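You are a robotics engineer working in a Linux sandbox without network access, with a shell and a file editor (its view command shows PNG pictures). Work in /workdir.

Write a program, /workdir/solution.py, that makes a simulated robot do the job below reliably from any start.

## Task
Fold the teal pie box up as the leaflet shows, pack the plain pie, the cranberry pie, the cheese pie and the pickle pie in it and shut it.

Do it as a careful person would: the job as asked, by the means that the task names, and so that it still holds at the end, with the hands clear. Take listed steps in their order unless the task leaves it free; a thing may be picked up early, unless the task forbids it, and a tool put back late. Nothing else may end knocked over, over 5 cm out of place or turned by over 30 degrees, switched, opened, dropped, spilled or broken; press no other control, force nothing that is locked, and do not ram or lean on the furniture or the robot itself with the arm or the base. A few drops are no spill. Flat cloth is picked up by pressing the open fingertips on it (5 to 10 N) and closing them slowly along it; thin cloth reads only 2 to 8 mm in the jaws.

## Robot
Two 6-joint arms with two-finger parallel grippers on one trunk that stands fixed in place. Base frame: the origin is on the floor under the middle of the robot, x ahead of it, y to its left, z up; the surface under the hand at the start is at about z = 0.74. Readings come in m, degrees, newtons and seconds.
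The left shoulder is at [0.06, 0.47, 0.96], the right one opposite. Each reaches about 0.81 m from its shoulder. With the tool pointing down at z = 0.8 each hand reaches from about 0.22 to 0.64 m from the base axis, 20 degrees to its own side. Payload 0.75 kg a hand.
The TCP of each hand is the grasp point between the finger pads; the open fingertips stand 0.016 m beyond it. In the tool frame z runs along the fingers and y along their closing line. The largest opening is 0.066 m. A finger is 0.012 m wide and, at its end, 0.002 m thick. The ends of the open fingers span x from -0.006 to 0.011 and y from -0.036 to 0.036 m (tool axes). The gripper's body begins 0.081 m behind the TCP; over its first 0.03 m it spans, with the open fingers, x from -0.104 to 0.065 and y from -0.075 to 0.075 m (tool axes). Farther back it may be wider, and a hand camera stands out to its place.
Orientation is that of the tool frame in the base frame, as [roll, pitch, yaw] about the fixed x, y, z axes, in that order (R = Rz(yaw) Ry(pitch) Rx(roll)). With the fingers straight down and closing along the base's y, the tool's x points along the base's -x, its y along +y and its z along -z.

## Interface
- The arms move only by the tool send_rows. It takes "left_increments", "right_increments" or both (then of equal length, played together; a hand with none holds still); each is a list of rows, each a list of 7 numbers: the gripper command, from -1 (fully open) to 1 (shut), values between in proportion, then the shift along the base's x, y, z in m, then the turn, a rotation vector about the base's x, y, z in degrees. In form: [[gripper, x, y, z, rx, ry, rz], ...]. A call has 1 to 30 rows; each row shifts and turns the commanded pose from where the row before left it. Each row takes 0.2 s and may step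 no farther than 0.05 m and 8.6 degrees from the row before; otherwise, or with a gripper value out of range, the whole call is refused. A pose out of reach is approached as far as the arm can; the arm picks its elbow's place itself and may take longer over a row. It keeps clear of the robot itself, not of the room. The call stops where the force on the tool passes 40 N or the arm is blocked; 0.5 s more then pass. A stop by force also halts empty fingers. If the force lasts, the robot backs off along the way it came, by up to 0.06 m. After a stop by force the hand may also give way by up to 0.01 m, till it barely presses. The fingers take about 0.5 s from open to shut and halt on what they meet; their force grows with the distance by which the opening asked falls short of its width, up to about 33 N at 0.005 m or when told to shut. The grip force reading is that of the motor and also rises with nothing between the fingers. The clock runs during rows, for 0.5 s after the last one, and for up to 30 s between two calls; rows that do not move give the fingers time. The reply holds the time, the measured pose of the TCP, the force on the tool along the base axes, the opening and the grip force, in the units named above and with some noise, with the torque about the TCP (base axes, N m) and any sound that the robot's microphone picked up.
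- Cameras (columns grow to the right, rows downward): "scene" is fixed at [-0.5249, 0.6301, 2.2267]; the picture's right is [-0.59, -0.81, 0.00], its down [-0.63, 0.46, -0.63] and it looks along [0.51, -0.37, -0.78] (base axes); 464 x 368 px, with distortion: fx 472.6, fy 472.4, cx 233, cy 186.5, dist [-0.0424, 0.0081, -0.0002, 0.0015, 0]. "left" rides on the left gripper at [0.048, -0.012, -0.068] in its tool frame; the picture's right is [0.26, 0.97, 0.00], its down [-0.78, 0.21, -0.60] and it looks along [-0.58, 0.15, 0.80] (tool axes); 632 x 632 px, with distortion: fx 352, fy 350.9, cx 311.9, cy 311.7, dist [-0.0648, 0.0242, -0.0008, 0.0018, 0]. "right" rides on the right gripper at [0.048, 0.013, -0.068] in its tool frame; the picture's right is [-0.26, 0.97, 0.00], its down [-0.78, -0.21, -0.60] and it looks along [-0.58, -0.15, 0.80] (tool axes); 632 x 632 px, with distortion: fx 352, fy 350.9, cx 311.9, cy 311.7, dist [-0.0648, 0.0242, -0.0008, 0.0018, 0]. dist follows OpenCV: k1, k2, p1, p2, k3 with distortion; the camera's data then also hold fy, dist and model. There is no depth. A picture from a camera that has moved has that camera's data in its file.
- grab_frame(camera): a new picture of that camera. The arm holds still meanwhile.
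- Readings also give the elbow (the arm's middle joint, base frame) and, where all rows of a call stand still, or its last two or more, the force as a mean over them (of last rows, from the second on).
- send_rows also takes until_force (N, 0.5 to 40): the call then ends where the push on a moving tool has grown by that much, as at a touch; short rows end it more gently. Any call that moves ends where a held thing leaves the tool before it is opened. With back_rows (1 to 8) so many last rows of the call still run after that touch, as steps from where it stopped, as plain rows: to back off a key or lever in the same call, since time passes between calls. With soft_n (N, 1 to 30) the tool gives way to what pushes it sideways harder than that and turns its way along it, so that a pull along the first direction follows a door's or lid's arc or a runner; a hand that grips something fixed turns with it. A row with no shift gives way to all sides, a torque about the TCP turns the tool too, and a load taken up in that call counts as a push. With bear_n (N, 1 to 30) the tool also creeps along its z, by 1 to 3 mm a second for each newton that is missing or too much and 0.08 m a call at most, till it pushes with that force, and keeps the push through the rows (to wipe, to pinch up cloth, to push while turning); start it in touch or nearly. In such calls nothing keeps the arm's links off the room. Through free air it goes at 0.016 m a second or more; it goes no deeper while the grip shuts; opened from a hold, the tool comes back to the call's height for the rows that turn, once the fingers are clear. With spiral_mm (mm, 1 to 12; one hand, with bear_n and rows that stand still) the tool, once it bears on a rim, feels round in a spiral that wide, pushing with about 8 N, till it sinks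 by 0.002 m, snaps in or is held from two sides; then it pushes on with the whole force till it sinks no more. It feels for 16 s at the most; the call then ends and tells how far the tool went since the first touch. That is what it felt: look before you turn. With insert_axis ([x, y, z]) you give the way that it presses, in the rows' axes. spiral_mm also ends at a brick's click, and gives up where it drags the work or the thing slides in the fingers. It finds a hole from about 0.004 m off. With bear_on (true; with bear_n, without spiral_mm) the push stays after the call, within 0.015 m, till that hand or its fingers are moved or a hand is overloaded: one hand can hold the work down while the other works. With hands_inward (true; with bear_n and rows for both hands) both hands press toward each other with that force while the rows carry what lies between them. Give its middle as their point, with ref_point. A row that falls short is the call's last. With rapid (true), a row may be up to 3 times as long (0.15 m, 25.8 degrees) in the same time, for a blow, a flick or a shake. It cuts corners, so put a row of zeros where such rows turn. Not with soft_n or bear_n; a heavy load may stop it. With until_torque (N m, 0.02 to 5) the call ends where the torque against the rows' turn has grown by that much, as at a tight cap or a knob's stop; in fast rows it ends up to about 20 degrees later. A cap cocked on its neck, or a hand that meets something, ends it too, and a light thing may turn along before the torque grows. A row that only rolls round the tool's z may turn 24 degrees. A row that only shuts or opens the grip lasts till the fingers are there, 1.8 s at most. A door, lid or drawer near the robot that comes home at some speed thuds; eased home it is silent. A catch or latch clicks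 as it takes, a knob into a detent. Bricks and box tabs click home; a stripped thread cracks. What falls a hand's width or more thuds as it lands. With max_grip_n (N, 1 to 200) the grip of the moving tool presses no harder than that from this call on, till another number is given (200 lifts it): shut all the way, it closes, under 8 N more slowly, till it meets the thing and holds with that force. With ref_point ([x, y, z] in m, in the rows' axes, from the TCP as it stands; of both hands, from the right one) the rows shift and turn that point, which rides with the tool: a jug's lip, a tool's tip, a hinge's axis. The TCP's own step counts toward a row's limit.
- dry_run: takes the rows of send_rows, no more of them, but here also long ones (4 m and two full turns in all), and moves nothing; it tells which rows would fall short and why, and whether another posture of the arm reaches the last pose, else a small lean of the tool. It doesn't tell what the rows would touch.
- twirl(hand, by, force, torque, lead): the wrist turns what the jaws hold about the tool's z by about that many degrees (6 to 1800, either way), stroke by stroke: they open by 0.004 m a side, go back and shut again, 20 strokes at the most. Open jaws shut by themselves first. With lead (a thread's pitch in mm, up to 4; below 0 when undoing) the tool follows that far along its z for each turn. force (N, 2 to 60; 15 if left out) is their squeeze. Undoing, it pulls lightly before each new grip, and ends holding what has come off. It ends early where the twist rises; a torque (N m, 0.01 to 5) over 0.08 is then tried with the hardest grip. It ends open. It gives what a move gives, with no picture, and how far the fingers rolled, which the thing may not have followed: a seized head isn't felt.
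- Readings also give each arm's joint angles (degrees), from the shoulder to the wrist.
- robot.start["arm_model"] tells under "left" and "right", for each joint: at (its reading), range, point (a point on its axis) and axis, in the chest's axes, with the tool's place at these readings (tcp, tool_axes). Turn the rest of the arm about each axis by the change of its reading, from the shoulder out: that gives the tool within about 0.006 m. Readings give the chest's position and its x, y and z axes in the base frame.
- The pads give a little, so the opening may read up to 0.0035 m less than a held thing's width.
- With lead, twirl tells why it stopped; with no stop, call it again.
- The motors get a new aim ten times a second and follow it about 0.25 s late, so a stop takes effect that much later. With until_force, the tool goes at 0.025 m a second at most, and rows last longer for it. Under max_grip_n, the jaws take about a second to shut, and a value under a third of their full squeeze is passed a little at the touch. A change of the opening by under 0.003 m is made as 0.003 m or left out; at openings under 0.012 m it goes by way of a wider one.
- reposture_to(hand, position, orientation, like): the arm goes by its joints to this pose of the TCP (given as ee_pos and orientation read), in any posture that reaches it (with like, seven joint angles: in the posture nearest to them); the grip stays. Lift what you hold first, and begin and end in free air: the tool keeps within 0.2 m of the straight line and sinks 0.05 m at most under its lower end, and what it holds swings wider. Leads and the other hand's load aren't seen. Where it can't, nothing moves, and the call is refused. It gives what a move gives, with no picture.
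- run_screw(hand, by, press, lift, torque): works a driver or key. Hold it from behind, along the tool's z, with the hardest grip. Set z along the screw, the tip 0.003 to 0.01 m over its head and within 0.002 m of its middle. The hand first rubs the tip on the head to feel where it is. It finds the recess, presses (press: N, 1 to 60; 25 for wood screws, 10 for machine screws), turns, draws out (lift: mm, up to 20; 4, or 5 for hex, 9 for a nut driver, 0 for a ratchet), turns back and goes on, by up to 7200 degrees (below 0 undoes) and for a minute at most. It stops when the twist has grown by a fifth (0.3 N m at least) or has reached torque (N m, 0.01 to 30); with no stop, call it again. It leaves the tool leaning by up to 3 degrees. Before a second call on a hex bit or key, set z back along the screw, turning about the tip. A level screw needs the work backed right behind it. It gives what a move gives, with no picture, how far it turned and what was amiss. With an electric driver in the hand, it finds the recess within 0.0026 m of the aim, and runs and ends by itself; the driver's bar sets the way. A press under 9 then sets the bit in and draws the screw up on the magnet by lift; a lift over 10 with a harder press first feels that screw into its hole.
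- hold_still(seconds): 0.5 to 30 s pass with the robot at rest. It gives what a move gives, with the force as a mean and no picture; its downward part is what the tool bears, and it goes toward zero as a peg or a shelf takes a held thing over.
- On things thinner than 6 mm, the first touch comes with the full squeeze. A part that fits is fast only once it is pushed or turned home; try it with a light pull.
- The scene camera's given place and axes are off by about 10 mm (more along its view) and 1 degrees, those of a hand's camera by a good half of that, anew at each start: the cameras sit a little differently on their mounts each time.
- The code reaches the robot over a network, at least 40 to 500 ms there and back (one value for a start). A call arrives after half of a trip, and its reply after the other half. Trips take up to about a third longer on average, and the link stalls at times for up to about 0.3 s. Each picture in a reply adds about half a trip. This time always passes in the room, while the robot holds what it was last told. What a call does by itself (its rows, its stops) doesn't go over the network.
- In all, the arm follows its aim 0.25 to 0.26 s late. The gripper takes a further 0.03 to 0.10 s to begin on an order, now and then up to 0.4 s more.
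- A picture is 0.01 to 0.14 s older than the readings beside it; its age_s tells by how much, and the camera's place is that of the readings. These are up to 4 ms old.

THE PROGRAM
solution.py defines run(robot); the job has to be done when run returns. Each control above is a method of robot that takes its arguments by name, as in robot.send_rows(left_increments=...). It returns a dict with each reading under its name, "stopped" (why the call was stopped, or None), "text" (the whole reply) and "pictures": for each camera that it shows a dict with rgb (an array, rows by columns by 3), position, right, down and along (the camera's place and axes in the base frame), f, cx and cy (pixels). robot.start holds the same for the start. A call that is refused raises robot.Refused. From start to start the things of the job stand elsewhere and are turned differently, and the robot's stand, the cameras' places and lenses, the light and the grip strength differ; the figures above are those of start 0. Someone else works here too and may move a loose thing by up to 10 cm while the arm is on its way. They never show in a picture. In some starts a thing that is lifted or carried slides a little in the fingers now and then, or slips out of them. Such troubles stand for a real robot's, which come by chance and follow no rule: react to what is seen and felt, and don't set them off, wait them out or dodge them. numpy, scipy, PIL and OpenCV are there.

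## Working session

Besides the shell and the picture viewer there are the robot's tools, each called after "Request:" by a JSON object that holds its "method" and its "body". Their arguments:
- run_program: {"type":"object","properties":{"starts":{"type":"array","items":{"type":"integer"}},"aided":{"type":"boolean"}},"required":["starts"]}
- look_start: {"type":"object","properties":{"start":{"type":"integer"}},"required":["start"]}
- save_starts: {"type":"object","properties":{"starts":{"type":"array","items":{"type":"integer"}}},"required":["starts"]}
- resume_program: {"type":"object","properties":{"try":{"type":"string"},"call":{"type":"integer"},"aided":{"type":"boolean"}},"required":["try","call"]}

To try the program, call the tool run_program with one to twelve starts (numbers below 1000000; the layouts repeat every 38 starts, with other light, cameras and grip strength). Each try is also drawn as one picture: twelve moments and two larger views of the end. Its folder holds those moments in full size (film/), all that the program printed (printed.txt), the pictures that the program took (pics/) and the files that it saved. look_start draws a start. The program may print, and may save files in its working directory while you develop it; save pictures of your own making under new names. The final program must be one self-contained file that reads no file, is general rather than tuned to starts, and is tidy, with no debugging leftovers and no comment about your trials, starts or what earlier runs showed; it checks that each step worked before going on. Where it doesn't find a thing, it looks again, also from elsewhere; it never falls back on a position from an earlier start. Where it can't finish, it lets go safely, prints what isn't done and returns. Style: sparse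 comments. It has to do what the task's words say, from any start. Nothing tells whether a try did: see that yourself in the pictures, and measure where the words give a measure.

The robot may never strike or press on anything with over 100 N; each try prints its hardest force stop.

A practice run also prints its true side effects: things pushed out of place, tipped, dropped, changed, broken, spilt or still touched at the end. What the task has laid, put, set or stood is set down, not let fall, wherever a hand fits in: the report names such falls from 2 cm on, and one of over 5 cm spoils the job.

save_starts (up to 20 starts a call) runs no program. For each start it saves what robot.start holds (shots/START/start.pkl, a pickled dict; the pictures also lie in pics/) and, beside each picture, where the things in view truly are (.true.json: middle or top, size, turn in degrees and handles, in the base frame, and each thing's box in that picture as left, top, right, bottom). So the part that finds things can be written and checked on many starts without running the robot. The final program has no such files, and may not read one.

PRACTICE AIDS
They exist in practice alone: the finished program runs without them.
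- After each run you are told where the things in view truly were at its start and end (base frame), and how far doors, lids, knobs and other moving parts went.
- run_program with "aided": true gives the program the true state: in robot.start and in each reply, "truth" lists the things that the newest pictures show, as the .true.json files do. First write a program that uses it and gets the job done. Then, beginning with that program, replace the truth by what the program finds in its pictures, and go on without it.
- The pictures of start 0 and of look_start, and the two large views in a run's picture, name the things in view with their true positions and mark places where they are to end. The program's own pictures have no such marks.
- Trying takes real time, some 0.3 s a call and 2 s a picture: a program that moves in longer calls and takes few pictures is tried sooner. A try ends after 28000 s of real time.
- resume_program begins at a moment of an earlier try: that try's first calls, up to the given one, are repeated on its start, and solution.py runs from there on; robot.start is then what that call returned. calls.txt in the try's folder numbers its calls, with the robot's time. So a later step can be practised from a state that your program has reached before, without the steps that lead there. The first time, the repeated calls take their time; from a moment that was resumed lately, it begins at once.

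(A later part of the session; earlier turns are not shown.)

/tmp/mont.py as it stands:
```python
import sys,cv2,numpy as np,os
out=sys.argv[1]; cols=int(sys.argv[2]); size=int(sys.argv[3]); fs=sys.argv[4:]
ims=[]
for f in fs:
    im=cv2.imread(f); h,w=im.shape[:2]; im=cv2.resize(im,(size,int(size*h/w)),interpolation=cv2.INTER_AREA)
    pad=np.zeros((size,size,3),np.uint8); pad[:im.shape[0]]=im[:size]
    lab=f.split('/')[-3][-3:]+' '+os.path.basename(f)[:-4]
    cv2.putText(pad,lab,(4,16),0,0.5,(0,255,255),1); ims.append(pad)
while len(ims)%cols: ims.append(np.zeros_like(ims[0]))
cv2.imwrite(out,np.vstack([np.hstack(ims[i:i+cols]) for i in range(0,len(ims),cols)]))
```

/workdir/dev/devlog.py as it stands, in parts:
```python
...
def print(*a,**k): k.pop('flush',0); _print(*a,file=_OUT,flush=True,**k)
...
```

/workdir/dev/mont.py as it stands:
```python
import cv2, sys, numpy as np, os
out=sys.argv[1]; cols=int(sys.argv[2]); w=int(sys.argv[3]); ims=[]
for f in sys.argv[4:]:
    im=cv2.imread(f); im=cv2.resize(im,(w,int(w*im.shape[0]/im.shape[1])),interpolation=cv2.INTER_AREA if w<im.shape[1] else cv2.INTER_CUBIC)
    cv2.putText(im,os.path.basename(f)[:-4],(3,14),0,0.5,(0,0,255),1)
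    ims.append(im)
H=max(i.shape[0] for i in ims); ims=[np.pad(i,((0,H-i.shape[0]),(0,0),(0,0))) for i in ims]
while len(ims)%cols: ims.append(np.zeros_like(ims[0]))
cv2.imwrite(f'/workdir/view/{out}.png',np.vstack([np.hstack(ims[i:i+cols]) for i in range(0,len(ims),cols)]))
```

View /workdir/view/m322.png

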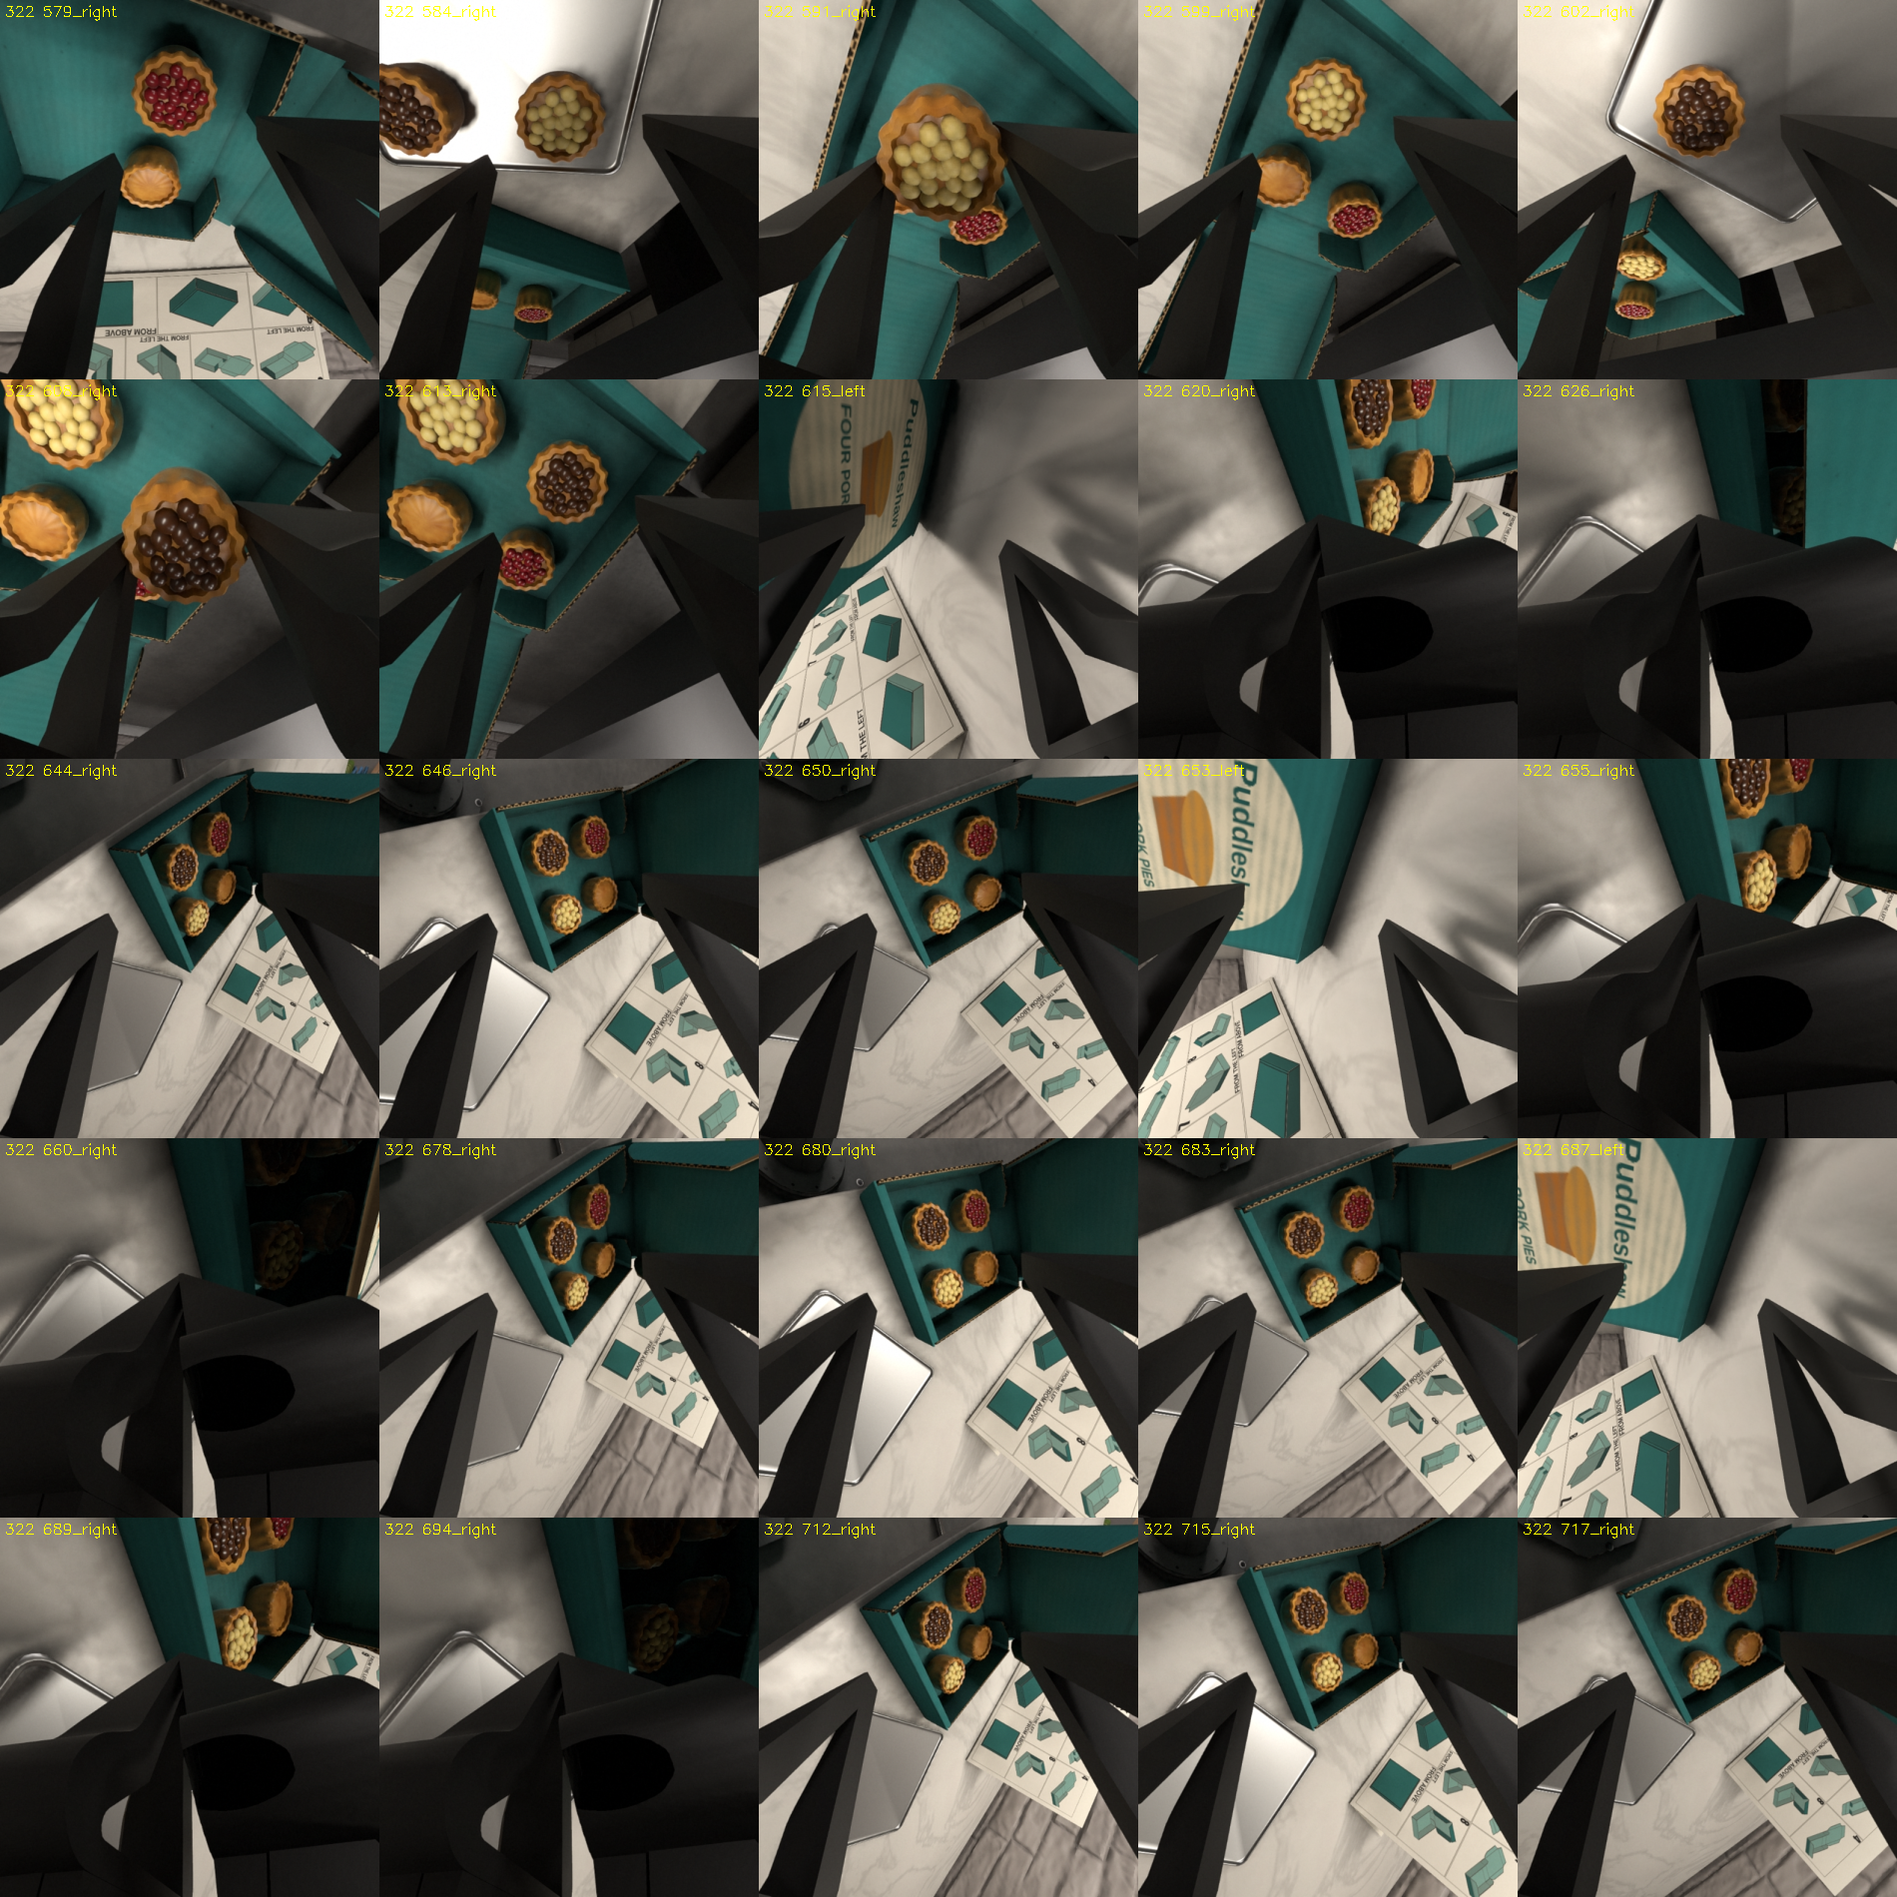

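```bash
cd /workdir && python3 /tmp/mont.py view/ends.png 6 320 $(for d in runs/083_start*; do [ $d != runs/083_start322 ] && ls $d/pics/*.png | tail -2; done); python3 /tmp/mont.py view/packed.png 6 320 $(for d in runs/083_start*; do [ $d != runs/083_start322 ] && ls $d/pics/*.png | tail -6 | head -1; done); cat dev/build.py; cat dev/p.py; ls dev
```

```text
"""build.py [EXP [RUN:CKPT]]"""
import sys, glob, base64, pickle
parts=[open(f).read() for f in sorted(glob.glob('/workdir/src/*.py'))]
if len(sys.argv)>1:
    res=''
    if len(sys.argv)>2:
        r,name=sys.argv[2].split(':'); f=glob.glob(f'/workdir/runs/{r if "_" in r else "%03d_*"%int(r)}')[0]
        if name.isdigit():
            L=open(f+'/log.pkl','rb')
            while (e:=pickle.load(L))['n']!=int(name): pass
            b=e['note']['state']
        else: b=open(f+f'/ck_{name}.pkl','rb').read()
        res=base64.b64encode(b).decode()
        print('resume',f,'call',pickle.loads(b)['n'])
    parts.append(f'RESUME="{res}"\n'+open('/workdir/dev/devlog.py').read()); parts.append(open('/workdir/dev/exp/util.py').read()); parts.append(open(f'/workdir/dev/exp/{sys.argv[1]}.py').read())
open('/workdir/solution.py','w').write('\n\n'.join(p.rstrip('\n')+'\n' for p in parts))
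compile(open('/workdir/solution.py').read(),'solution.py','exec')
"""p.py RUN [START] [FROM [TO]] : compact log"""
import sys,glob,re,os
a=sys.argv[1:]+['*','0','99999'][len(sys.argv)-2:]
for d in sorted(glob.glob(f'/workdir/runs/{int(a[0]):03d}_start{a[1]}')):
    print('####',os.path.basename(d)); seen={}; last=''
    for l in open(d+'/dev.txt'):
        l=l.rstrip(); m=re.match(r'(\d+) ',l)
        if re.search('CKPT|stops so far|^ +[~^]+$',l): continue
        def f(m):
            k,v=m[1],m[2]; e,t=(float(x) for x in v.split('/')); o=seen.get(k); seen[k]=(e,t)
            return '' if o and abs(o[0]-e)<5 and abs(o[1]-t)<5 else m[0]
        if ' SEE ' in l: l=re.sub(r' ([a-z]+[+-]?)=(-?\d+/-?\d+)!',f,l)
        if m and not int(a[2])<=int(m[1])<=int(a[3]): continue
        l=re.sub(r'  +',' ',l).replace(', ',',').replace('. ',' ').replace('.]',']').replace('[ ','[').replace('<run_path>.','')
        l=re.sub(r'\(the readings.*|; the commanded.*| \|\| *$| ease \d+','',l); l=re.sub(r'(lag )\[(.*?)\]',lambda m:'lag '+','.join(str(round(float(x))) for x in m[2].replace(',',' ').split()),l)
        if 'PLAN' in l and not os.environ.get('V'): l=re.sub(r' z \[.*?\] y \[.*?\]','',l)
        if l.split(' ',1)[-1]!=last: print(l[:160])
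        last=l.split(' ',1)[-1]
an1.py
an10.py
an11.py
an2.py
an3.py
an4.py
an5.py
an6.py
an7.py
an8.py
an9.py
ang.py
blank_avg.png
build.py
calib_outline.py
calls.py
cases.py
cmd.py
devlog.py
dry.py
exp
f.py
feas.py
fing.py
fing2.py
fric.py
geom.py
gr.py
grips.py
jn.py
layouts.pkl
leaf.py
leaflet.py
lib.py
maxoff.py
mont.py
nips.py
off.py
overview.py
p.py
p.sh
pnp_6.pkl
rect0.py
showfeas.py
t_find.py
truepose.npy
vcase.py
vis.py
```

View /workdir/view/ends.png

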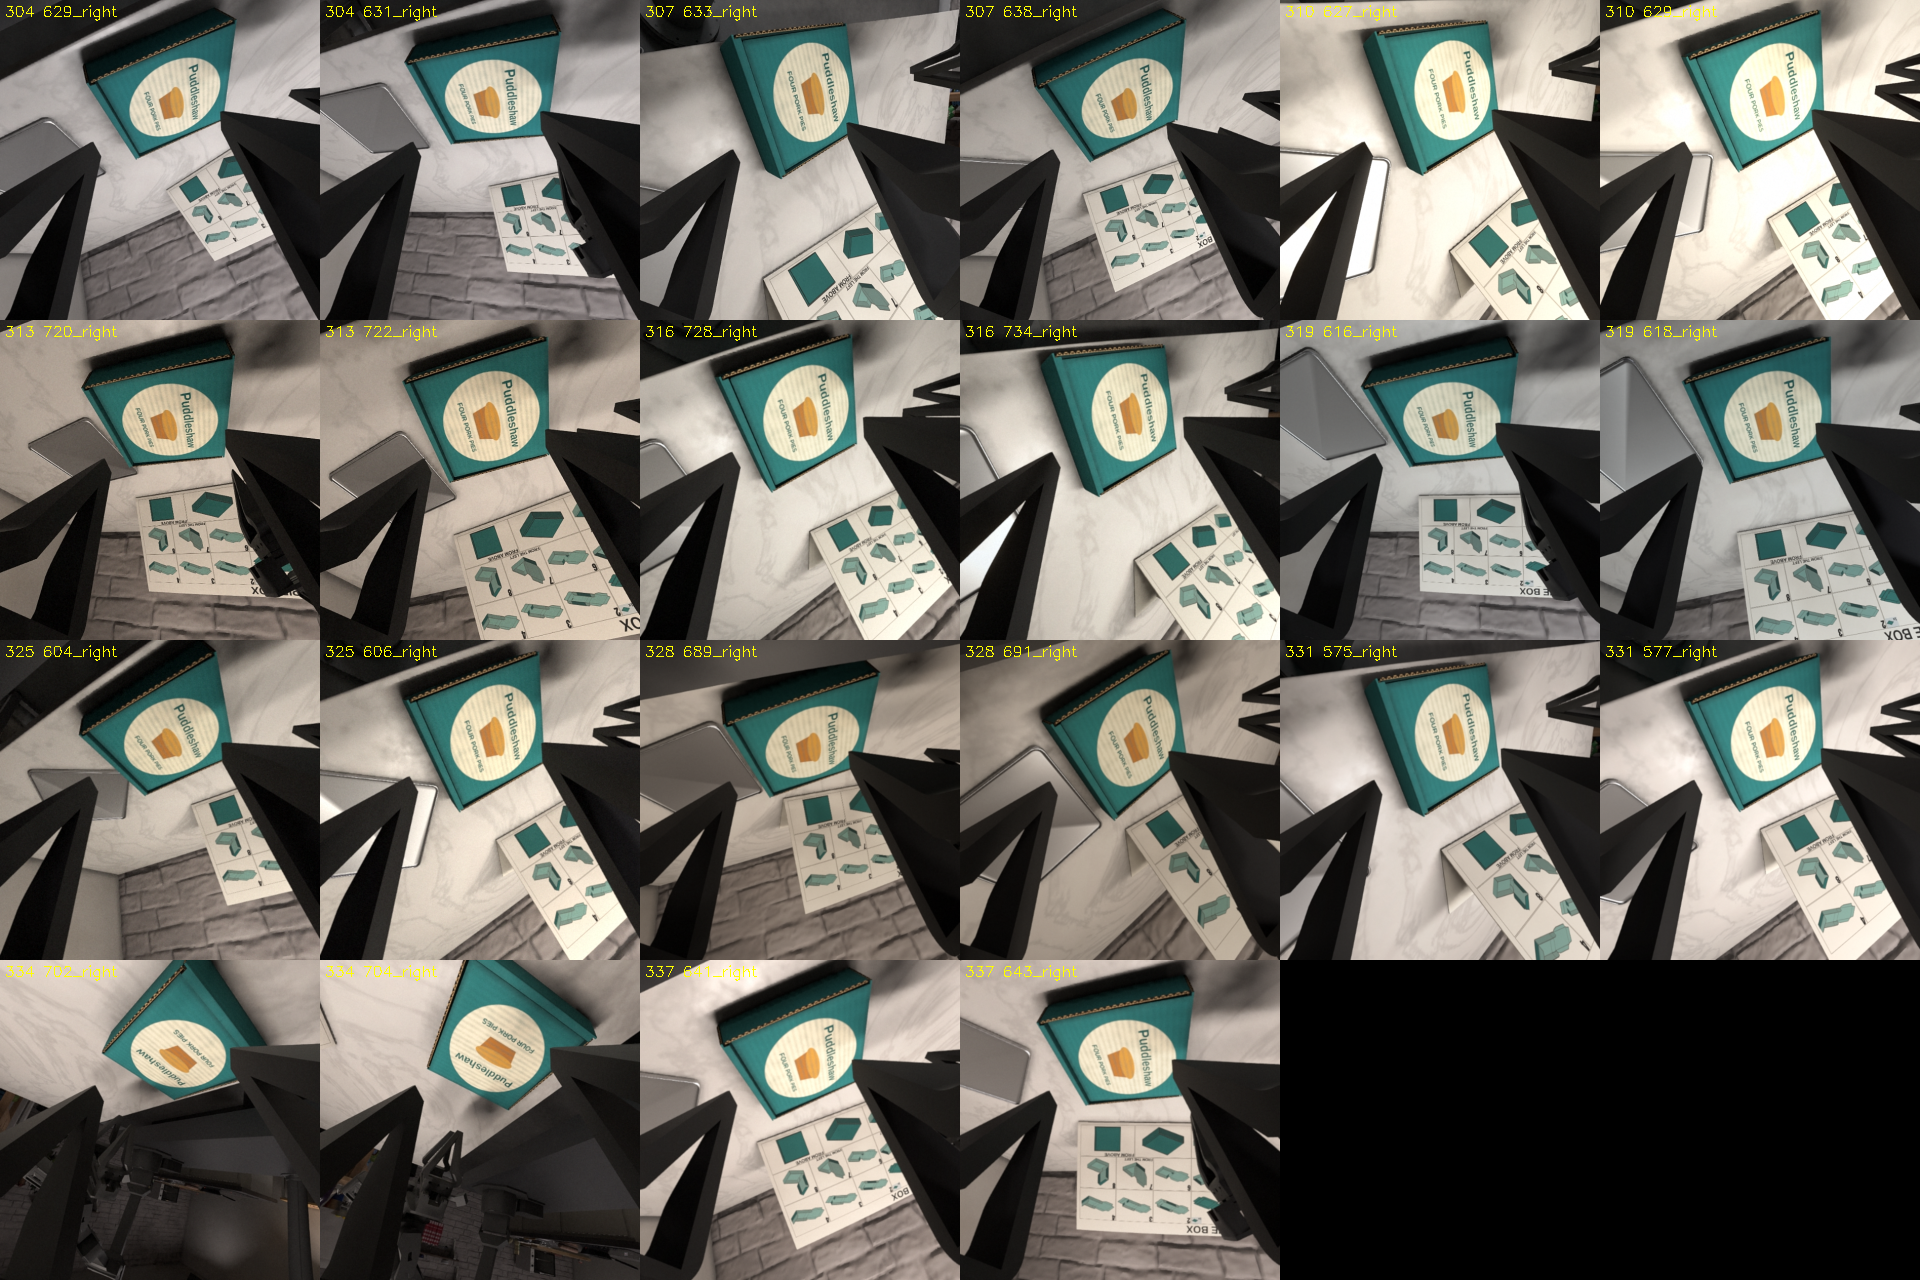

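View /workdir/view/packed.png

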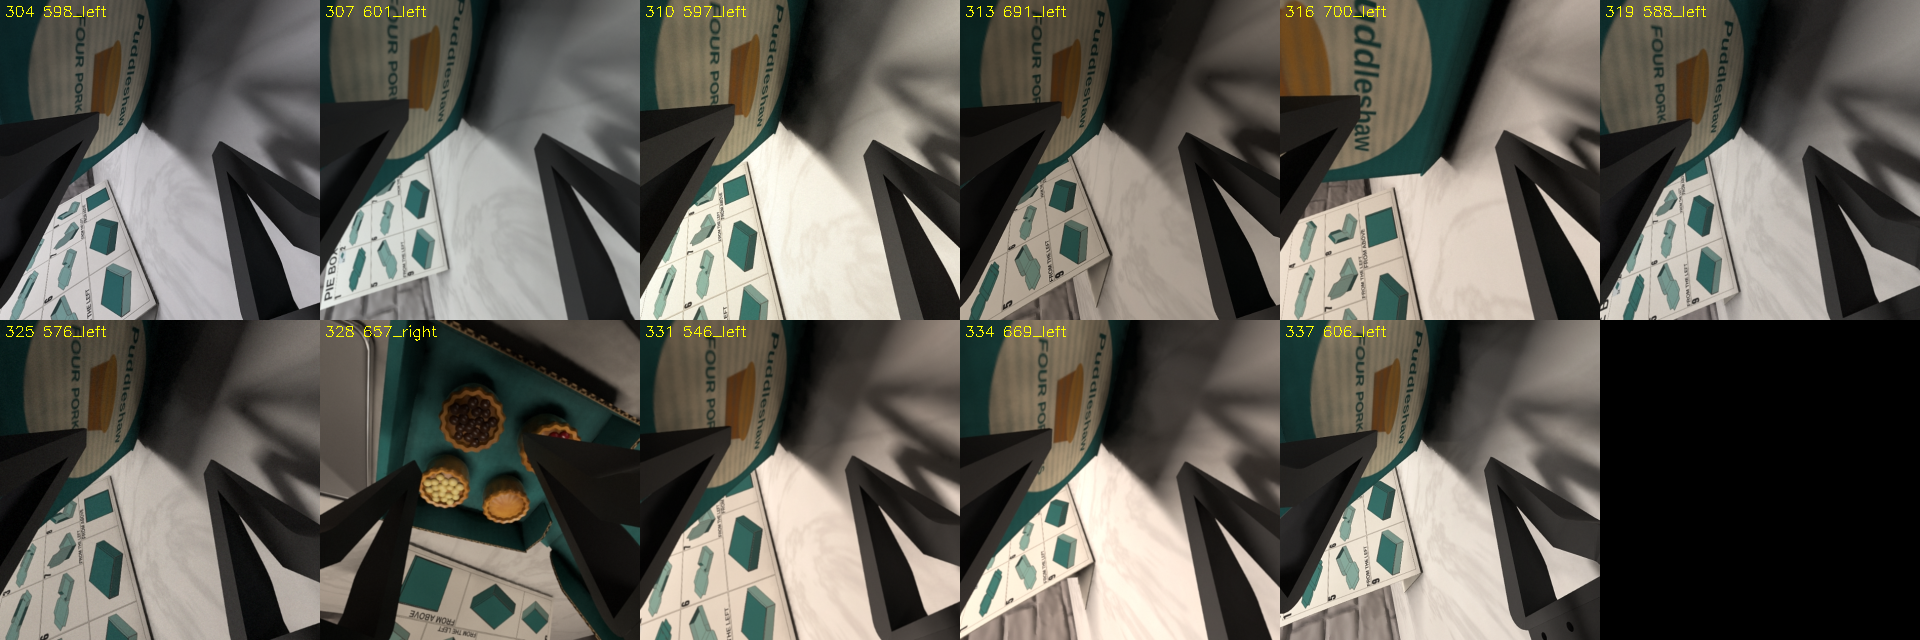

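```bash
cd /workdir && for d in runs/083_start*; do echo $d $(grep -c hold_still $d/calls.txt) $(tail -110 $d/calls.txt | grep -c hold_still); done; cat dev/devlog.py; cat dev/exp/full.py; ls dev/exp; python3 dev/build.py full
```

```text
runs/083_start304 14 1
runs/083_start307 14 1
runs/083_start310 14 1
runs/083_start313 14 1
runs/083_start316 14 1
runs/083_start319 14 1
runs/083_start322 16 3
runs/083_start325 14 1
runs/083_start328 14 1
runs/083_start331 14 1
runs/083_start334 14 1
runs/083_start337 14 1
import pickle as _pk, base64 as _b64
np.set_printoptions(precision=1, suppress=True, linewidth=200)
_OUT=open('dev.txt','a'); _print=print
def print(*a,**k): k.pop('flush',0); _print(*a,file=_OUT,flush=True,**k)
class Logged:
    def __init__(s, robot):
        s.robot, s.start, s.Refused, s.f, s.n, s.truth, s.note, s.tag = robot, robot.start, robot.Refused, open('log.pkl', 'wb'), 0, {}, None, None
        s.put('start', {}, robot.start)
    def put(s, name, kw, r):
        for t in r.get('truth', []) or []: s.truth[t['name'].replace('teal pie box ', '')] = dict(t, n=s.n)
        r = dict(r); r['pictures'] = {k: dict(c, rgb=cv2.imencode('.png', c['rgb'], [cv2.IMWRITE_PNG_COMPRESSION,1])[1].ravel()) for k, c in r.get('pictures', {}).items()}
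        _pk.dump(dict(name=name, kw=kw, reply=r, n=s.n, tag=s.tag, note=s.note() if s.note else None), s.f); s.f.flush()
    def __getattr__(s, name):
        def call(**kw):
            r = getattr(s.robot, name)(**kw); s.n += 1; s.put(name, kw, r)
            for l in r["text"].splitlines():
                if "out of reach" in l or not l.startswith(("left","right","clock","chest","taken","truth","stops so far")) and "stops so far" not in l: print(s.n,"!",l[:150])
            return r
        return call
def _state(c):
    d={k:v for k,v in c.__dict__.items() if k not in ('robot','arms','box','last_views')}
    d['arms']={h:dict(c[h].__dict__) for h in HANDS}; d['box']=None if c.box is None else (c.box.T,dict(c.box.angles)); d['n']=c.robot.n; d['truth']=c.robot.truth
    return d
def ckpt(c,name):
    _pk.dump(_state(c),open(f'ck_{name}.pkl','wb')); print(c.robot.n,'CKPT',name)
def begin(robot,cls=None):
    robot=Logged(robot); c=(cls or Cell)(robot)
    if RESUME:
        d=_pk.loads(_b64.b64decode(RESUME)); robot.n=d.pop('n'); robot.truth=d.pop('truth')
        for h,a in d.pop('arms').items(): c[h].__dict__.update(a)
        if 'left_ee_pos' in robot.start:
            if robot.start.get('clock',0)>0: [c[h].update(robot.start) for h in HANDS]
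        T,ang=d.pop('box'); c.box=Carton(0,0,0,ang); c.box.T=T; d.pop('verbose',0); d.pop('fixtures',0); c.__dict__.update(d); [c.look(h) for h in HANDS if hasattr(robot.robot,"grab_frame") and not globals().get("QUICK")]
    robot.note=lambda:dict(state=_pk.dumps(_state(c)),box=None if c.box is None else (c.box.T.copy(),dict(c.box.angles)),**{h:dict(errors=c[h].errors,mount=c[h].mount,aimed=c[h].aimed,command=c[h].command) for h in HANDS})
    return c
TNAME={'side-':'left side','side+':'right side','fear-':'left front ear','fear+':'right front ear','bear-':'left back ear','bear+':'right back ear','front':'front wall','ridge':'wall top','inner':'inner wall','back':'back wall','lid':'lid','wing-':'left lid wing','wing+':'right lid wing','flap':'lid flap'}
_LAST={}
def tangles(c,skip=()):
    """only what changed"""
    t=c.robot.truth; n=c.robot.n
    b=t.get('teal pie box'); now={k:round(t[v]['now']) for k,v in TNAME.items() if v in t and t[v]['n']==n}
    if b and b['n']==n: now['box']=f"{b['centre'][0]*1000:.0f},{b['centre'][1]*1000:.0f},{b['yaw']:.0f}{'/%d'%b['tilt'] if b['tilt'] else ''}"
    out=' '.join(f'{k}={v}' for k,v in now.items() if _LAST.get(k,0)!=v and k not in skip); _LAST.update(now); return out
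FING={}
def show(c,tag,cam=None):
    if cam: c.look(cam)
    s=' | '.join(f"{h[0]} tip {apply(inv(c.box.T),c[h].tip(FING.get(h,0)))} lag {inv(c.box.T)[:3,:3]@apply(c[h].goal-c[h].T,Z*TIP_Z)} F {inv(c.box.T)[:3,:3]@c[h].force}" for h in HANDS if np.abs(c[h].aimed-PARK).max()>1)
    print(c.robot.n,tag,s,'||',tangles(c) if cam else '')
def run(robot): job(robot)
calib.py
close54.py
e1.py
e2.py
e3.py
e4.py
e5.py
fric.py
full.py
guard.py
lock.py
lock2.py
look.py
mu.py
roll.py
util.py
```

Request:
{"method": "run_program", "body": {"starts": [322,316], "aided": true}}

```text
start 322: the program ran to its end; ended at 1713 s after 634 calls; force stops 0; side effects: none; picture: runs/084_start322/film.png
truly, at the start (base frame, m): teal pie box middle [0.41, 0.076, 0.741], turned -2.0 degrees; plain pie middle [0.463, -0.286, 0.76], turned 26.0 degrees; teal pie box inside top [0.41, 0.077, 0.743], turned -2.0 degrees; cranberry pie middle [0.542, -0.248, 0.76], turned 66.0 degrees; cheese pie middle [0.425, -0.207, 0.76], turned 106.0 degrees; pickle pie middle [0.504, -0.169, 0.76], turned 146.0 degrees; teal pie box left side middle [0.301, 0.079, 0.741], turned to 0.0 degrees (shut 90.0, open 0.0); teal pie box front wall middle [0.407, -0.039, 0.741], turned to -0.0 degrees (shut 90.0, open 0.0); teal pie box left front ear middle [0.298, -0.038, 0.741], turned to -0.0 degrees (shut 90.0, open 0.0); pie tray middle [0.484, -0.227, 0.744], turned 26.0 degrees; teal pie box wall top middle [0.406, -0.064, 0.741], turned to -0.0 degrees (shut 90.0, open 0.0); teal pie box inner wall middle [0.406, -0.09, 0.741], turned to 0.0 degrees (shut 90.0, open 0.0); teal pie box left back ear middle [0.305, 0.192, 0.741], turned to 0.0 degrees (shut 90.0, open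 0.0); teal pie box back wall middle [0.414, 0.19, 0.741], turned to -0.0 degrees (shut 90.0, open 0.0); teal pie box right side middle [0.519, 0.073, 0.741], turned to 0.0 degrees (shut 90.0, open 0.0); teal pie box right front ear middle [0.516, -0.044, 0.741], turned to -0.0 degrees (shut 90.0, open 0.0)
truly, at the end (base frame, m): 
truly, parts that move: teal pie box left side turns from 90 (shut) to 0 (open) degrees: 0 at the start, 0 to 151.9 on the way, 89.4 at the end; teal pie box front wall turns from 90 (shut) to 0 (open) degrees: -0 at the start, -1.2 to 92 on the way, 89.5 at the end; teal pie box left front ear turns from 90 (shut) to 0 (open) degrees: -0 at the start, -49.8 to 140.6 on the way, 89.6 at the end; teal pie box wall top turns from 90 (shut) to 0 (open) degrees: -0 at the start, -0 to 98.5 on the way, 79.5 at the end; teal pie box inner wall turns from 90 (shut) to 0 (open) degrees: 0 at the start, 0 to 109.8 on the way, 99.4 at the end; teal pie box left back ear turns from 90 (shut) to 0 (open) degrees: 0 at the start, -49.8 to 133.8 on the way, 89.5 at the end; teal pie box back wall turns from 90 (shut) to 0 (open) degrees: -0 at the start, -0.1 to 90.6 on the way, 89.7 at the end; teal pie box right side turns from 90 (shut) to 0 (open) degrees: 0 at the start, 0 to 149.1 on the way, 89.4 at the end

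start 316: the program ran to its end; ended at 1889 s after 636 calls; force stops 1, the hardest at 40 N; side effects: none; picture: runs/084_start316/film.png
truly, at the start (base frame, m): teal pie box middle [0.431, 0.066, 0.741], turned 9.0 degrees; plain pie middle [0.34, -0.254, 0.76], turned -92.0 degrees; teal pie box inside top [0.43, 0.068, 0.743], turned 9.0 degrees; cranberry pie middle [0.337, -0.342, 0.76], turned -52.0 degrees; cheese pie middle [0.428, -0.257, 0.76], turned -12.0 degrees; pickle pie middle [0.425, -0.345, 0.76], turned 28.0 degrees; teal pie box left side middle [0.323, 0.049, 0.741], turned to 0.0 degrees (shut 90.0, open 0.0); pie tray middle [0.383, -0.299, 0.744], turned -92.0 degrees; teal pie box left front ear middle [0.341, -0.067, 0.741], turned to -0.0 degrees (shut 90.0, open 0.0); teal pie box left back ear middle [0.305, 0.161, 0.741], turned to 0.0 degrees (shut 90.0, open 0.0); teal pie box front wall middle [0.448, -0.047, 0.741], turned to -0.0 degrees (shut 90.0, open 0.0); teal pie box back wall middle [0.413, 0.179, 0.741], turned to -0.0 degrees (shut 90.0, open 0.0); teal pie box wall top middle [0.453, -0.073, 0.741], turned to -0.0 degrees (shut 90.0, open 0.0); teal pie box inner wall middle [0.456, -0.098, 0.741], turned to 0.0 degrees (shut 90.0, open 0.0); teal pie box left lid wing middle [0.297, 0.274, 0.741], turned to 0.0 degrees (shut 90.0, open 0.0); teal pie box right side middle [0.538, 0.083, 0.741], turned to 0.0 degrees (shut 90.0, open 0.0)
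truly, at the end (base frame, m): teal pie box middle [0.345, -0.007, 0.741], turned 0.0 degrees; pie tray middle [0.383, -0.299, 0.744], turned -92.0 degrees
truly, parts that move: teal pie box left side turns from 90 (shut) to 0 (open) degrees: 0 at the start, 0 to 149.1 on the way, 89.4 at the end; teal pie box left front ear turns from 90 (shut) to 0 (open) degrees: -0 at the start, -20 to 138.9 on the way, 89.6 at the end; teal pie box left back ear turns from 90 (shut) to 0 (open) degrees: 0 at the start, -38.9 to 135 on the way, 89.5 at the end; teal pie box front wall turns from 90 (shut) to 0 (open) degrees: -0 at the start, -0 to 92.5 on the way, 89.5 at the end; teal pie box back wall turns from 90 (shut) to 0 (open) degrees: -0 at the start, -0.2 to 90.6 on the way, 89.3 at the end; teal pie box wall top turns from 90 (shut) to 0 (open) degrees: -0 at the start, -0 to 98.3 on the way, 79.5 at the end; teal pie box inner wall turns from 90 (shut) to 0 (open) degrees: 0 at the start, 0 to 110.1 on the way, 99.5 at the end; teal pie box left lid wing turns from 90 (shut) to 0 (open) degrees: 0 at the start, 0 to 164.7 on the way, 98 at the end
```

```bash
cd /workdir && sed -n 545,590p runs/083_start322/calls.txt | tr '\n' ';'; echo; python3 dev/p.py 84 322 | tail -42; cat dev/exp/full.py; cat dev/exp/util.py; cat dev/exp/look.py
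```

```text
545 1522.6 s send_rows;546 1522.6 s grab_frame;547 1524.3 s send_rows;548 1526.5 s send_rows;549 1530.4 s send_rows;550 1531.6 s send_rows;551 1536.6 s send_rows;552 1536.7 s grab_frame;553 1539.2 s send_rows;554 1541.0 s send_rows;555 1542.3 s send_rows;556 1545.7 s send_rows;557 1545.8 s grab_frame;558 1551.5 s send_rows;559 1551.5 s grab_frame;560 1558.0 s send_rows;561 1559.5 s send_rows;562 1560.7 s send_rows;563 1560.8 s grab_frame;564 1563.9 s send_rows;565 1570.3 s send_rows;566 1576.5 s send_rows;567 1577.3 s send_rows;568 1580.3 s send_rows;569 1580.3 s grab_frame;570 1582.3 s send_rows;571 1583.7 s send_rows;572 1584.8 s send_rows;573 1585.8 s send_rows;574 1586.8 s send_rows;575 1587.6 s send_rows;576 1588.4 s send_rows;577 1589.4 s send_rows;578 1590.3 s send_rows;579 1591.1 s send_rows;580 1592.3 s send_rows;581 1594.3 s send_rows;582 1596.1 s send_rows;583 1597.0 s send_rows;584 1617.6 s hold_still;585 1623.4 s send_rows;586 1626.3 s send_rows;587 1626.3 s grab_frame;588 1632.5 s send_rows;589 1632.5 s grab_frame;590 1640.0 s send_rows;
430 ! stopped in row 4 (left hand): the held thing left the tool
432 ! stopped in row 2 (left hand): the held thing left the tool
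433 peak back=38 lid=15 wing+=156 box=381,33,-1 lag 0,0,0
441 SEE l [377,34] 0 back=40/40 lid=16/nan wing+=93/93 || box=379,33,0
441 == the lid's wing- is not folded in
441 PLAN 0.50 l+0 at [-116,208,155] hold [0,10]
445 moved l [3.7 2.7] 0.5 lid=16 box=379,32,0
449 peak lid=19 wing-=123 lag 3,4,-2
455 SEE l [381,35] 1 back=39/39 lid=18/18 wing-=69/70
455 SLIDE to [385,40] -8
460 PLAN 0.23 l+0 at [-88,27,38]
468 SEE l [383,41] -8 || lid=17 box=382,37,-9
468 PLAN 1.36 l+0 at [-84,208,162] hold [0,10]
475 ! stopped in row 28 (left hand): the held thing left the tool
476 ! stopped in row 6 (left hand): the held thing left the tool
478 peak back=41 lid=16 wing-=162 box=382,36,-10 lag 2,1,2
483 SEE l [381,39] -8 back=39/41 lid=16/14 wing-=94/94 || box=381,35,-10
483 == the lid's flap is not folded in
483 PLAN 0.65 l+0 at [3,245,201] hold [0,10]
489 peak bear-=79 bear+=81 back=17 lid=18 flap=103 box=381,35,-9 lag -1,-2,-1
494 SEE l [382,38] -8 back=24/24 lid=17/nan flap=56/57 || side-=88 bear-=80
504 SLIDE to [375,0] 0
506 PLAN 0.25 l+0 at [-88,27,38]
514 SEE l [376,0] 0 || lid=15 box=374,-4,-1
514 CARRY plain [464,-281,775] [463,-286,760]
516 PLAN 3.54 r+0 at [86,-277,28]
534 CARRY cranberry [543,-242,775] [542,-248,760]
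535 PLAN 3.11 r+0 at [170,-241,30]
555 CARRY cheese [426,-204,775] [425,-207,760]
556 PLAN 2.75 r+0 at [51,-202,30]
575 CARRY pickle [503,-165,775] [504,-169,760]
576 PLAN 2.87 r+0 at [127,-162,30]
596 == the lid is not shut
596 PLAN 0.36 l+1 at [3,252,70]
598 moved l [-2.2 -4.8] -1.1
598 PLAN 0.32 r+0 at [3,-113,45]
601 moved r [3.9 4.6] 1.2
607 moved r [0.1 -4.3] 1.0 bear-=90 bear+=90 back=90 lid=69 box=374,-8,0
622 peak side-=89 ridge=80 inner=99 back=91 lid=92 flap=89 box=374,-14,-1 lag -2,0,0
630 SEE r [375,-8] 0 back=89/90 lid=90/92 flap=71/88! bear-=77/90! || box=375,-16,-2
630 DONE
634 END box=375,-16,-2 real 1921
def run(robot): job(robot)
import time as _t, traceback as _tb
def lagof(c,h): return inv(c.box.T)[:3,:3]@c[h].lag
I=lambda v:np.round(v).astype(int).tolist()
def desc(c,plan):
    if plan is None: return print('no plan')
    s=plan.stops(c.box); T=inv(c.box.T)@s[1].T; Q=c.joints_along(plan.hand,s); hold=plan.hold
    print(f'PLAN {plan.cost:.2f} {plan.hand[0]}{plan.finger:+d} at {I(T[:3,3])} z {I(T[:3,2]*100)} y {I(T[:3,1]*100)} ease {-1 if Q is None else ease(Q).min():.0f}', '' if hold is None or isinstance(hold,Plan) else f'hold {I(hold[:2,3])}')
def truths(c):
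    t=c.robot.truth; return {k:t[n]['now'] for k,n in TNAME.items() if n in t and t[n]['n']==c.robot.n}
class Dev(Job):
    verbose=False
    def say(c,*a): print(c.robot.n,*a,flush=True)
    def inspect(c,hand,doubts,least=1):
        n=c.robot.n; c.robot.tag=('inspect',doubts)
        try: super().inspect(hand,doubts,least)
        finally: c.robot.tag=None
        t=truths(c); a=c.box.angles
        c.say('SEE',hand[0],I(c.box.T[:2,3]),round(c.box.yaw),' '.join(f'{k}={a[k]:.0f}/{t.get(k,np.nan):.0f}'+'!'*int(abs(a[k]-t.get(k,a[k]))>4.5) for k in CREASES if k in doubts and k not in c.fixed or abs(a[k]-t.get(k,a[k]))>4.5),'||',tangles(c,doubts))
    def observe(c,hand,view=None):
        T=c.box.T; c.robot.tag=('observe',)
        try: super().observe(hand,view)
        finally: c.robot.tag=None
        d=inv(T)@c.box.T
        if np.linalg.norm(d[:2,3])>4 or abs(d[1,0])>0.035: c.say('  moved',hand[0],d[:2,3],round(atan(d[1,0],d[0,0]),1),tangles(c))
    def pause(c,s):
        if s:
            h=next((h for h in HANDS if h in c.holding),None) or 'left'; w=c.other(h); c.look('scene'); c.say('  peak',tangles(c),'lag',lagof(c,w))
        super().pause(s)
    def drive(c,hand,stops,**k):
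        ok=super().drive(hand,stops,**k)
        if not ok or k.get('follow'): c.look('scene'); c.say('  drive',ok,'lag',lagof(c,hand),tangles(c))
        return ok
    def take_up(c,plan): print(c.robot.n,end=' '); desc(c,plan); super().take_up(plan)
    def recover(c,doubts): c.say('RECOVER',_tb.format_exc().splitlines()[-1][:150]); super().recover(doubts)
    def slide_box(c,T): c.say('SLIDE to',I(T[:2,3]),round(atan(T[1,0],T[0,0]))); return super().slide_box(T)
    def work(c,what,*a):
        c.say('==',what); super().work(what,*a)
    def carry(c,plan,kind,slot):
        p=lambda:I(np.array(c.robot.truth[kind+' pie']['centre'])*1000) if kind+' pie' in c.robot.truth else None
        c.say('CARRY',kind,I(c.pies[kind]),p())
        try: super().carry(plan,kind,slot)
        except Astray as e: c.say('  astray',e); raise
def tr(c,cam,tag=''):
    c.look(cam); print(c.robot.n,tag,'||',tangles(c))
def job(robot,first=0,last=99):
    t0=_t.time(); c=begin(robot,Dev)
    for i,(name,step) in enumerate(c.steps()):
        if first<=i<=last:
            try: step()
            except Exception as e:
                c.say('FAILED',name,repr(e)); 
                if not isinstance(e,Trouble): print(*_tb.format_exc().splitlines()[-7:-1],sep='\n')
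                break
            ckpt(c,f's{i}')
    else: c.say('DONE')
    c.withdraw(); c.look('scene'); _LAST.clear(); c.say('END',tangles(c),f'real {_t.time()-t0:.0f}')
    return c
def run(robot):
    t0=_t.time(); c=begin(robot,Dev); m=c.survey(); print('misses',m,c.box.T[:2,3],c.box.yaw,_t.time()-t0)
    c.fixtures=[PLATFORM,block(np.eye(4),(500,-700,0),(900,700,1000))]
    c.look('scene'); c.look_at('left',vec(640,120,860),420,vec(1,-.2,-.9)); c.park('left')
    p=np.mean([np.array(t['centre'])*1000 for n,t in c.robot.truth.items() if n.endswith(' pie')],0)
    c.look_at('right',p,300); c.look_at('right',p,200); c.look_at('right',vec(280,0,TABLE),330); c.park('right')
    ckpt(c,'surveyed'); print({k:(v['centre'],v['yaw']) for k,v in c.robot.truth.items() if 'leaflet' in k or 'tray' in k},_t.time()-t0)
```

```bash
cd /workdir && cat > solution.py <<'EOF'
import numpy as np
def run(robot):
    seen={}
    for cam in ('scene','left','right'):
        r=robot.grab_frame(camera=cam)
        for t in r.get('truth',[]): seen[t['name'].replace('teal pie box ','')]=t
    for k,t in seen.items(): print(k, t.get('now'), np.round(np.array(t.get('centre',[0,0,0]))*1000), t.get('yaw'), t.get('tilt'))
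    print(r['text'])
EOF
```

```text
(no output)
```

Request:
{"method": "resume_program", "body": {"try": "083_start322", "call": 584, "aided": true}}

```text
start 322: the program ran to its end; ended at 1618 s after 3 calls; force stops 0; side effects: pie box lid is still touched; picture: runs/085_start322/film.png
truly, at the start (base frame, m): teal pie box middle [0.41, 0.076, 0.741], turned -2.0 degrees; plain pie middle [0.463, -0.286, 0.76], turned 26.0 degrees; teal pie box inside top [0.41, 0.077, 0.743], turned -2.0 degrees; cranberry pie middle [0.542, -0.248, 0.76], turned 66.0 degrees; cheese pie middle [0.425, -0.207, 0.76], turned 106.0 degrees; pickle pie middle [0.504, -0.169, 0.76], turned 146.0 degrees; teal pie box left side middle [0.301, 0.079, 0.741], turned to 0.0 degrees (shut 90.0, open 0.0); teal pie box front wall middle [0.407, -0.039, 0.741], turned to -0.0 degrees (shut 90.0, open 0.0); teal pie box left front ear middle [0.298, -0.038, 0.741], turned to -0.0 degrees (shut 90.0, open 0.0); pie tray middle [0.484, -0.227, 0.744], turned 26.0 degrees; teal pie box wall top middle [0.406, -0.064, 0.741], turned to -0.0 degrees (shut 90.0, open 0.0); teal pie box inner wall middle [0.406, -0.09, 0.741], turned to 0.0 degrees (shut 90.0, open 0.0); teal pie box left back ear middle [0.305, 0.192, 0.741], turned to 0.0 degrees (shut 90.0, open 0.0); teal pie box back wall middle [0.414, 0.19, 0.741], turned to -0.0 degrees (shut 90.0, open 0.0); teal pie box right side middle [0.519, 0.073, 0.741], turned to 0.0 degrees (shut 90.0, open 0.0); teal pie box right front ear middle [0.516, -0.044, 0.741], turned to -0.0 degrees (shut 90.0, open 0.0)
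truly, at the end (base frame, m): teal pie box middle [0.379, -0.017, 0.741], turned -1.0 degrees; teal pie box inside top [0.379, -0.015, 0.743], turned -1.0 degrees; teal pie box back wall middle [0.38, 0.076, 0.764], turned to 87.2 degrees (shut 90.0, open 0.0); teal pie box lid flap middle [0.378, -0.111, 0.797], turned to -33.4 degrees (shut 90.0, open 0.0); teal pie box wall top middle [0.378, -0.105, 0.787], turned to 79.5 degrees (shut 90.0, open 0.0); teal pie box front wall middle [0.378, -0.109, 0.764], turned to 89.4 degrees (shut 90.0, open 0.0); teal pie box lid middle [0.379, -0.01, 0.786], turned to 92.8 degrees (shut 90.0, open 0.0); teal pie box left lid wing middle [0.299, -0.011, 0.769], turned to 96.6 degrees (shut 90.0, open 0.0); teal pie box right lid wing middle [0.459, -0.014, 0.769], turned to 96.2 degrees (shut 90.0, open 0.0); teal pie box left side middle [0.292, -0.015, 0.764], turned to 89.2 degrees (shut 90.0, open 0.0); teal pie box right side middle [0.466, -0.018, 0.764], turned to 89.2 degrees (shut 90.0, open 0.0); pie tray middle [0.483, -0.227, 0.744], turned 26.0 degrees; pie box leaflet middle [0.711, 0.145, 0.873], turned -74.0 degrees
truly, parts that move: teal pie box left side turns from 90 (shut) to 0 (open) degrees: 0 at the start, 0 to 155 on the way, 89.2 at the end; teal pie box front wall turns from 90 (shut) to 0 (open) degrees: -0 at the start, -0.6 to 90.7 on the way, 89.4 at the end; teal pie box left front ear turns from 90 (shut) to 0 (open) degrees: -0 at the start, -60.4 to 138 on the way, 89.6 at the end; teal pie box wall top turns from 90 (shut) to 0 (open) degrees: -0 at the start, -0 to 98.2 on the way, 79.5 at the end; teal pie box inner wall turns from 90 (shut) to 0 (open) degrees: 0 at the start, 0 to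 109.9 on the way, 99.4 at the end; teal pie box left back ear turns from 90 (shut) to 0 (open) degrees: 0 at the start, -60.4 to 136.1 on the way, 89.3 at the end; teal pie box back wall turns from 90 (shut) to 0 (open) degrees: -0 at the start, -0.2 to 90.7 on the way, 87.2 at the end; teal pie box right side turns from 90 (shut) to 0 (open) degrees: 0 at the start, 0 to 153.9 on the way, 89.2 at the end
teal pie box None [379. -17. 741.] -1.0 0
plain pie None [417.  18. 759.] 114.0 0
inside None [0 0 0] -1.0 None
cranberry pie None [340.  22. 759.] 66.0 0
cheese pie None [415. -56. 759.] 106.0 0
pickle pie None [340. -53. 759.] 117.0 0
back wall 87.2 [380.  76. 764.] None None
lid flap -33.4 [ 378. -111.  797.] None None
wall top 79.5 [ 378. -105.  787.] None None
front wall 89.4 [ 378. -109.  764.] None None
lid 92.8 [379. -10. 786.] None None
inner wall 99.4 [ 378. -102.  766.] None None
left back ear 89.3 [319.  73. 764.] None None
right back ear 89.3 [442.  71. 764.] None None
right front ear 89.6 [ 436. -106.  764.] None None
left front ear 89.6 [ 319. -104.  764.] None None
left lid wing 96.6 [299. -11. 769.] None None
right lid wing 96.2 [459. -14. 769.] None None
left side 89.2 [292. -15. 764.] None None
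right side 89.2 [466. -18. 764.] None None
pie tray None [ 483. -227.  744.] 26.0 0
pie box leaflet None [711. 145. 873.] -74.0 0
taken
```

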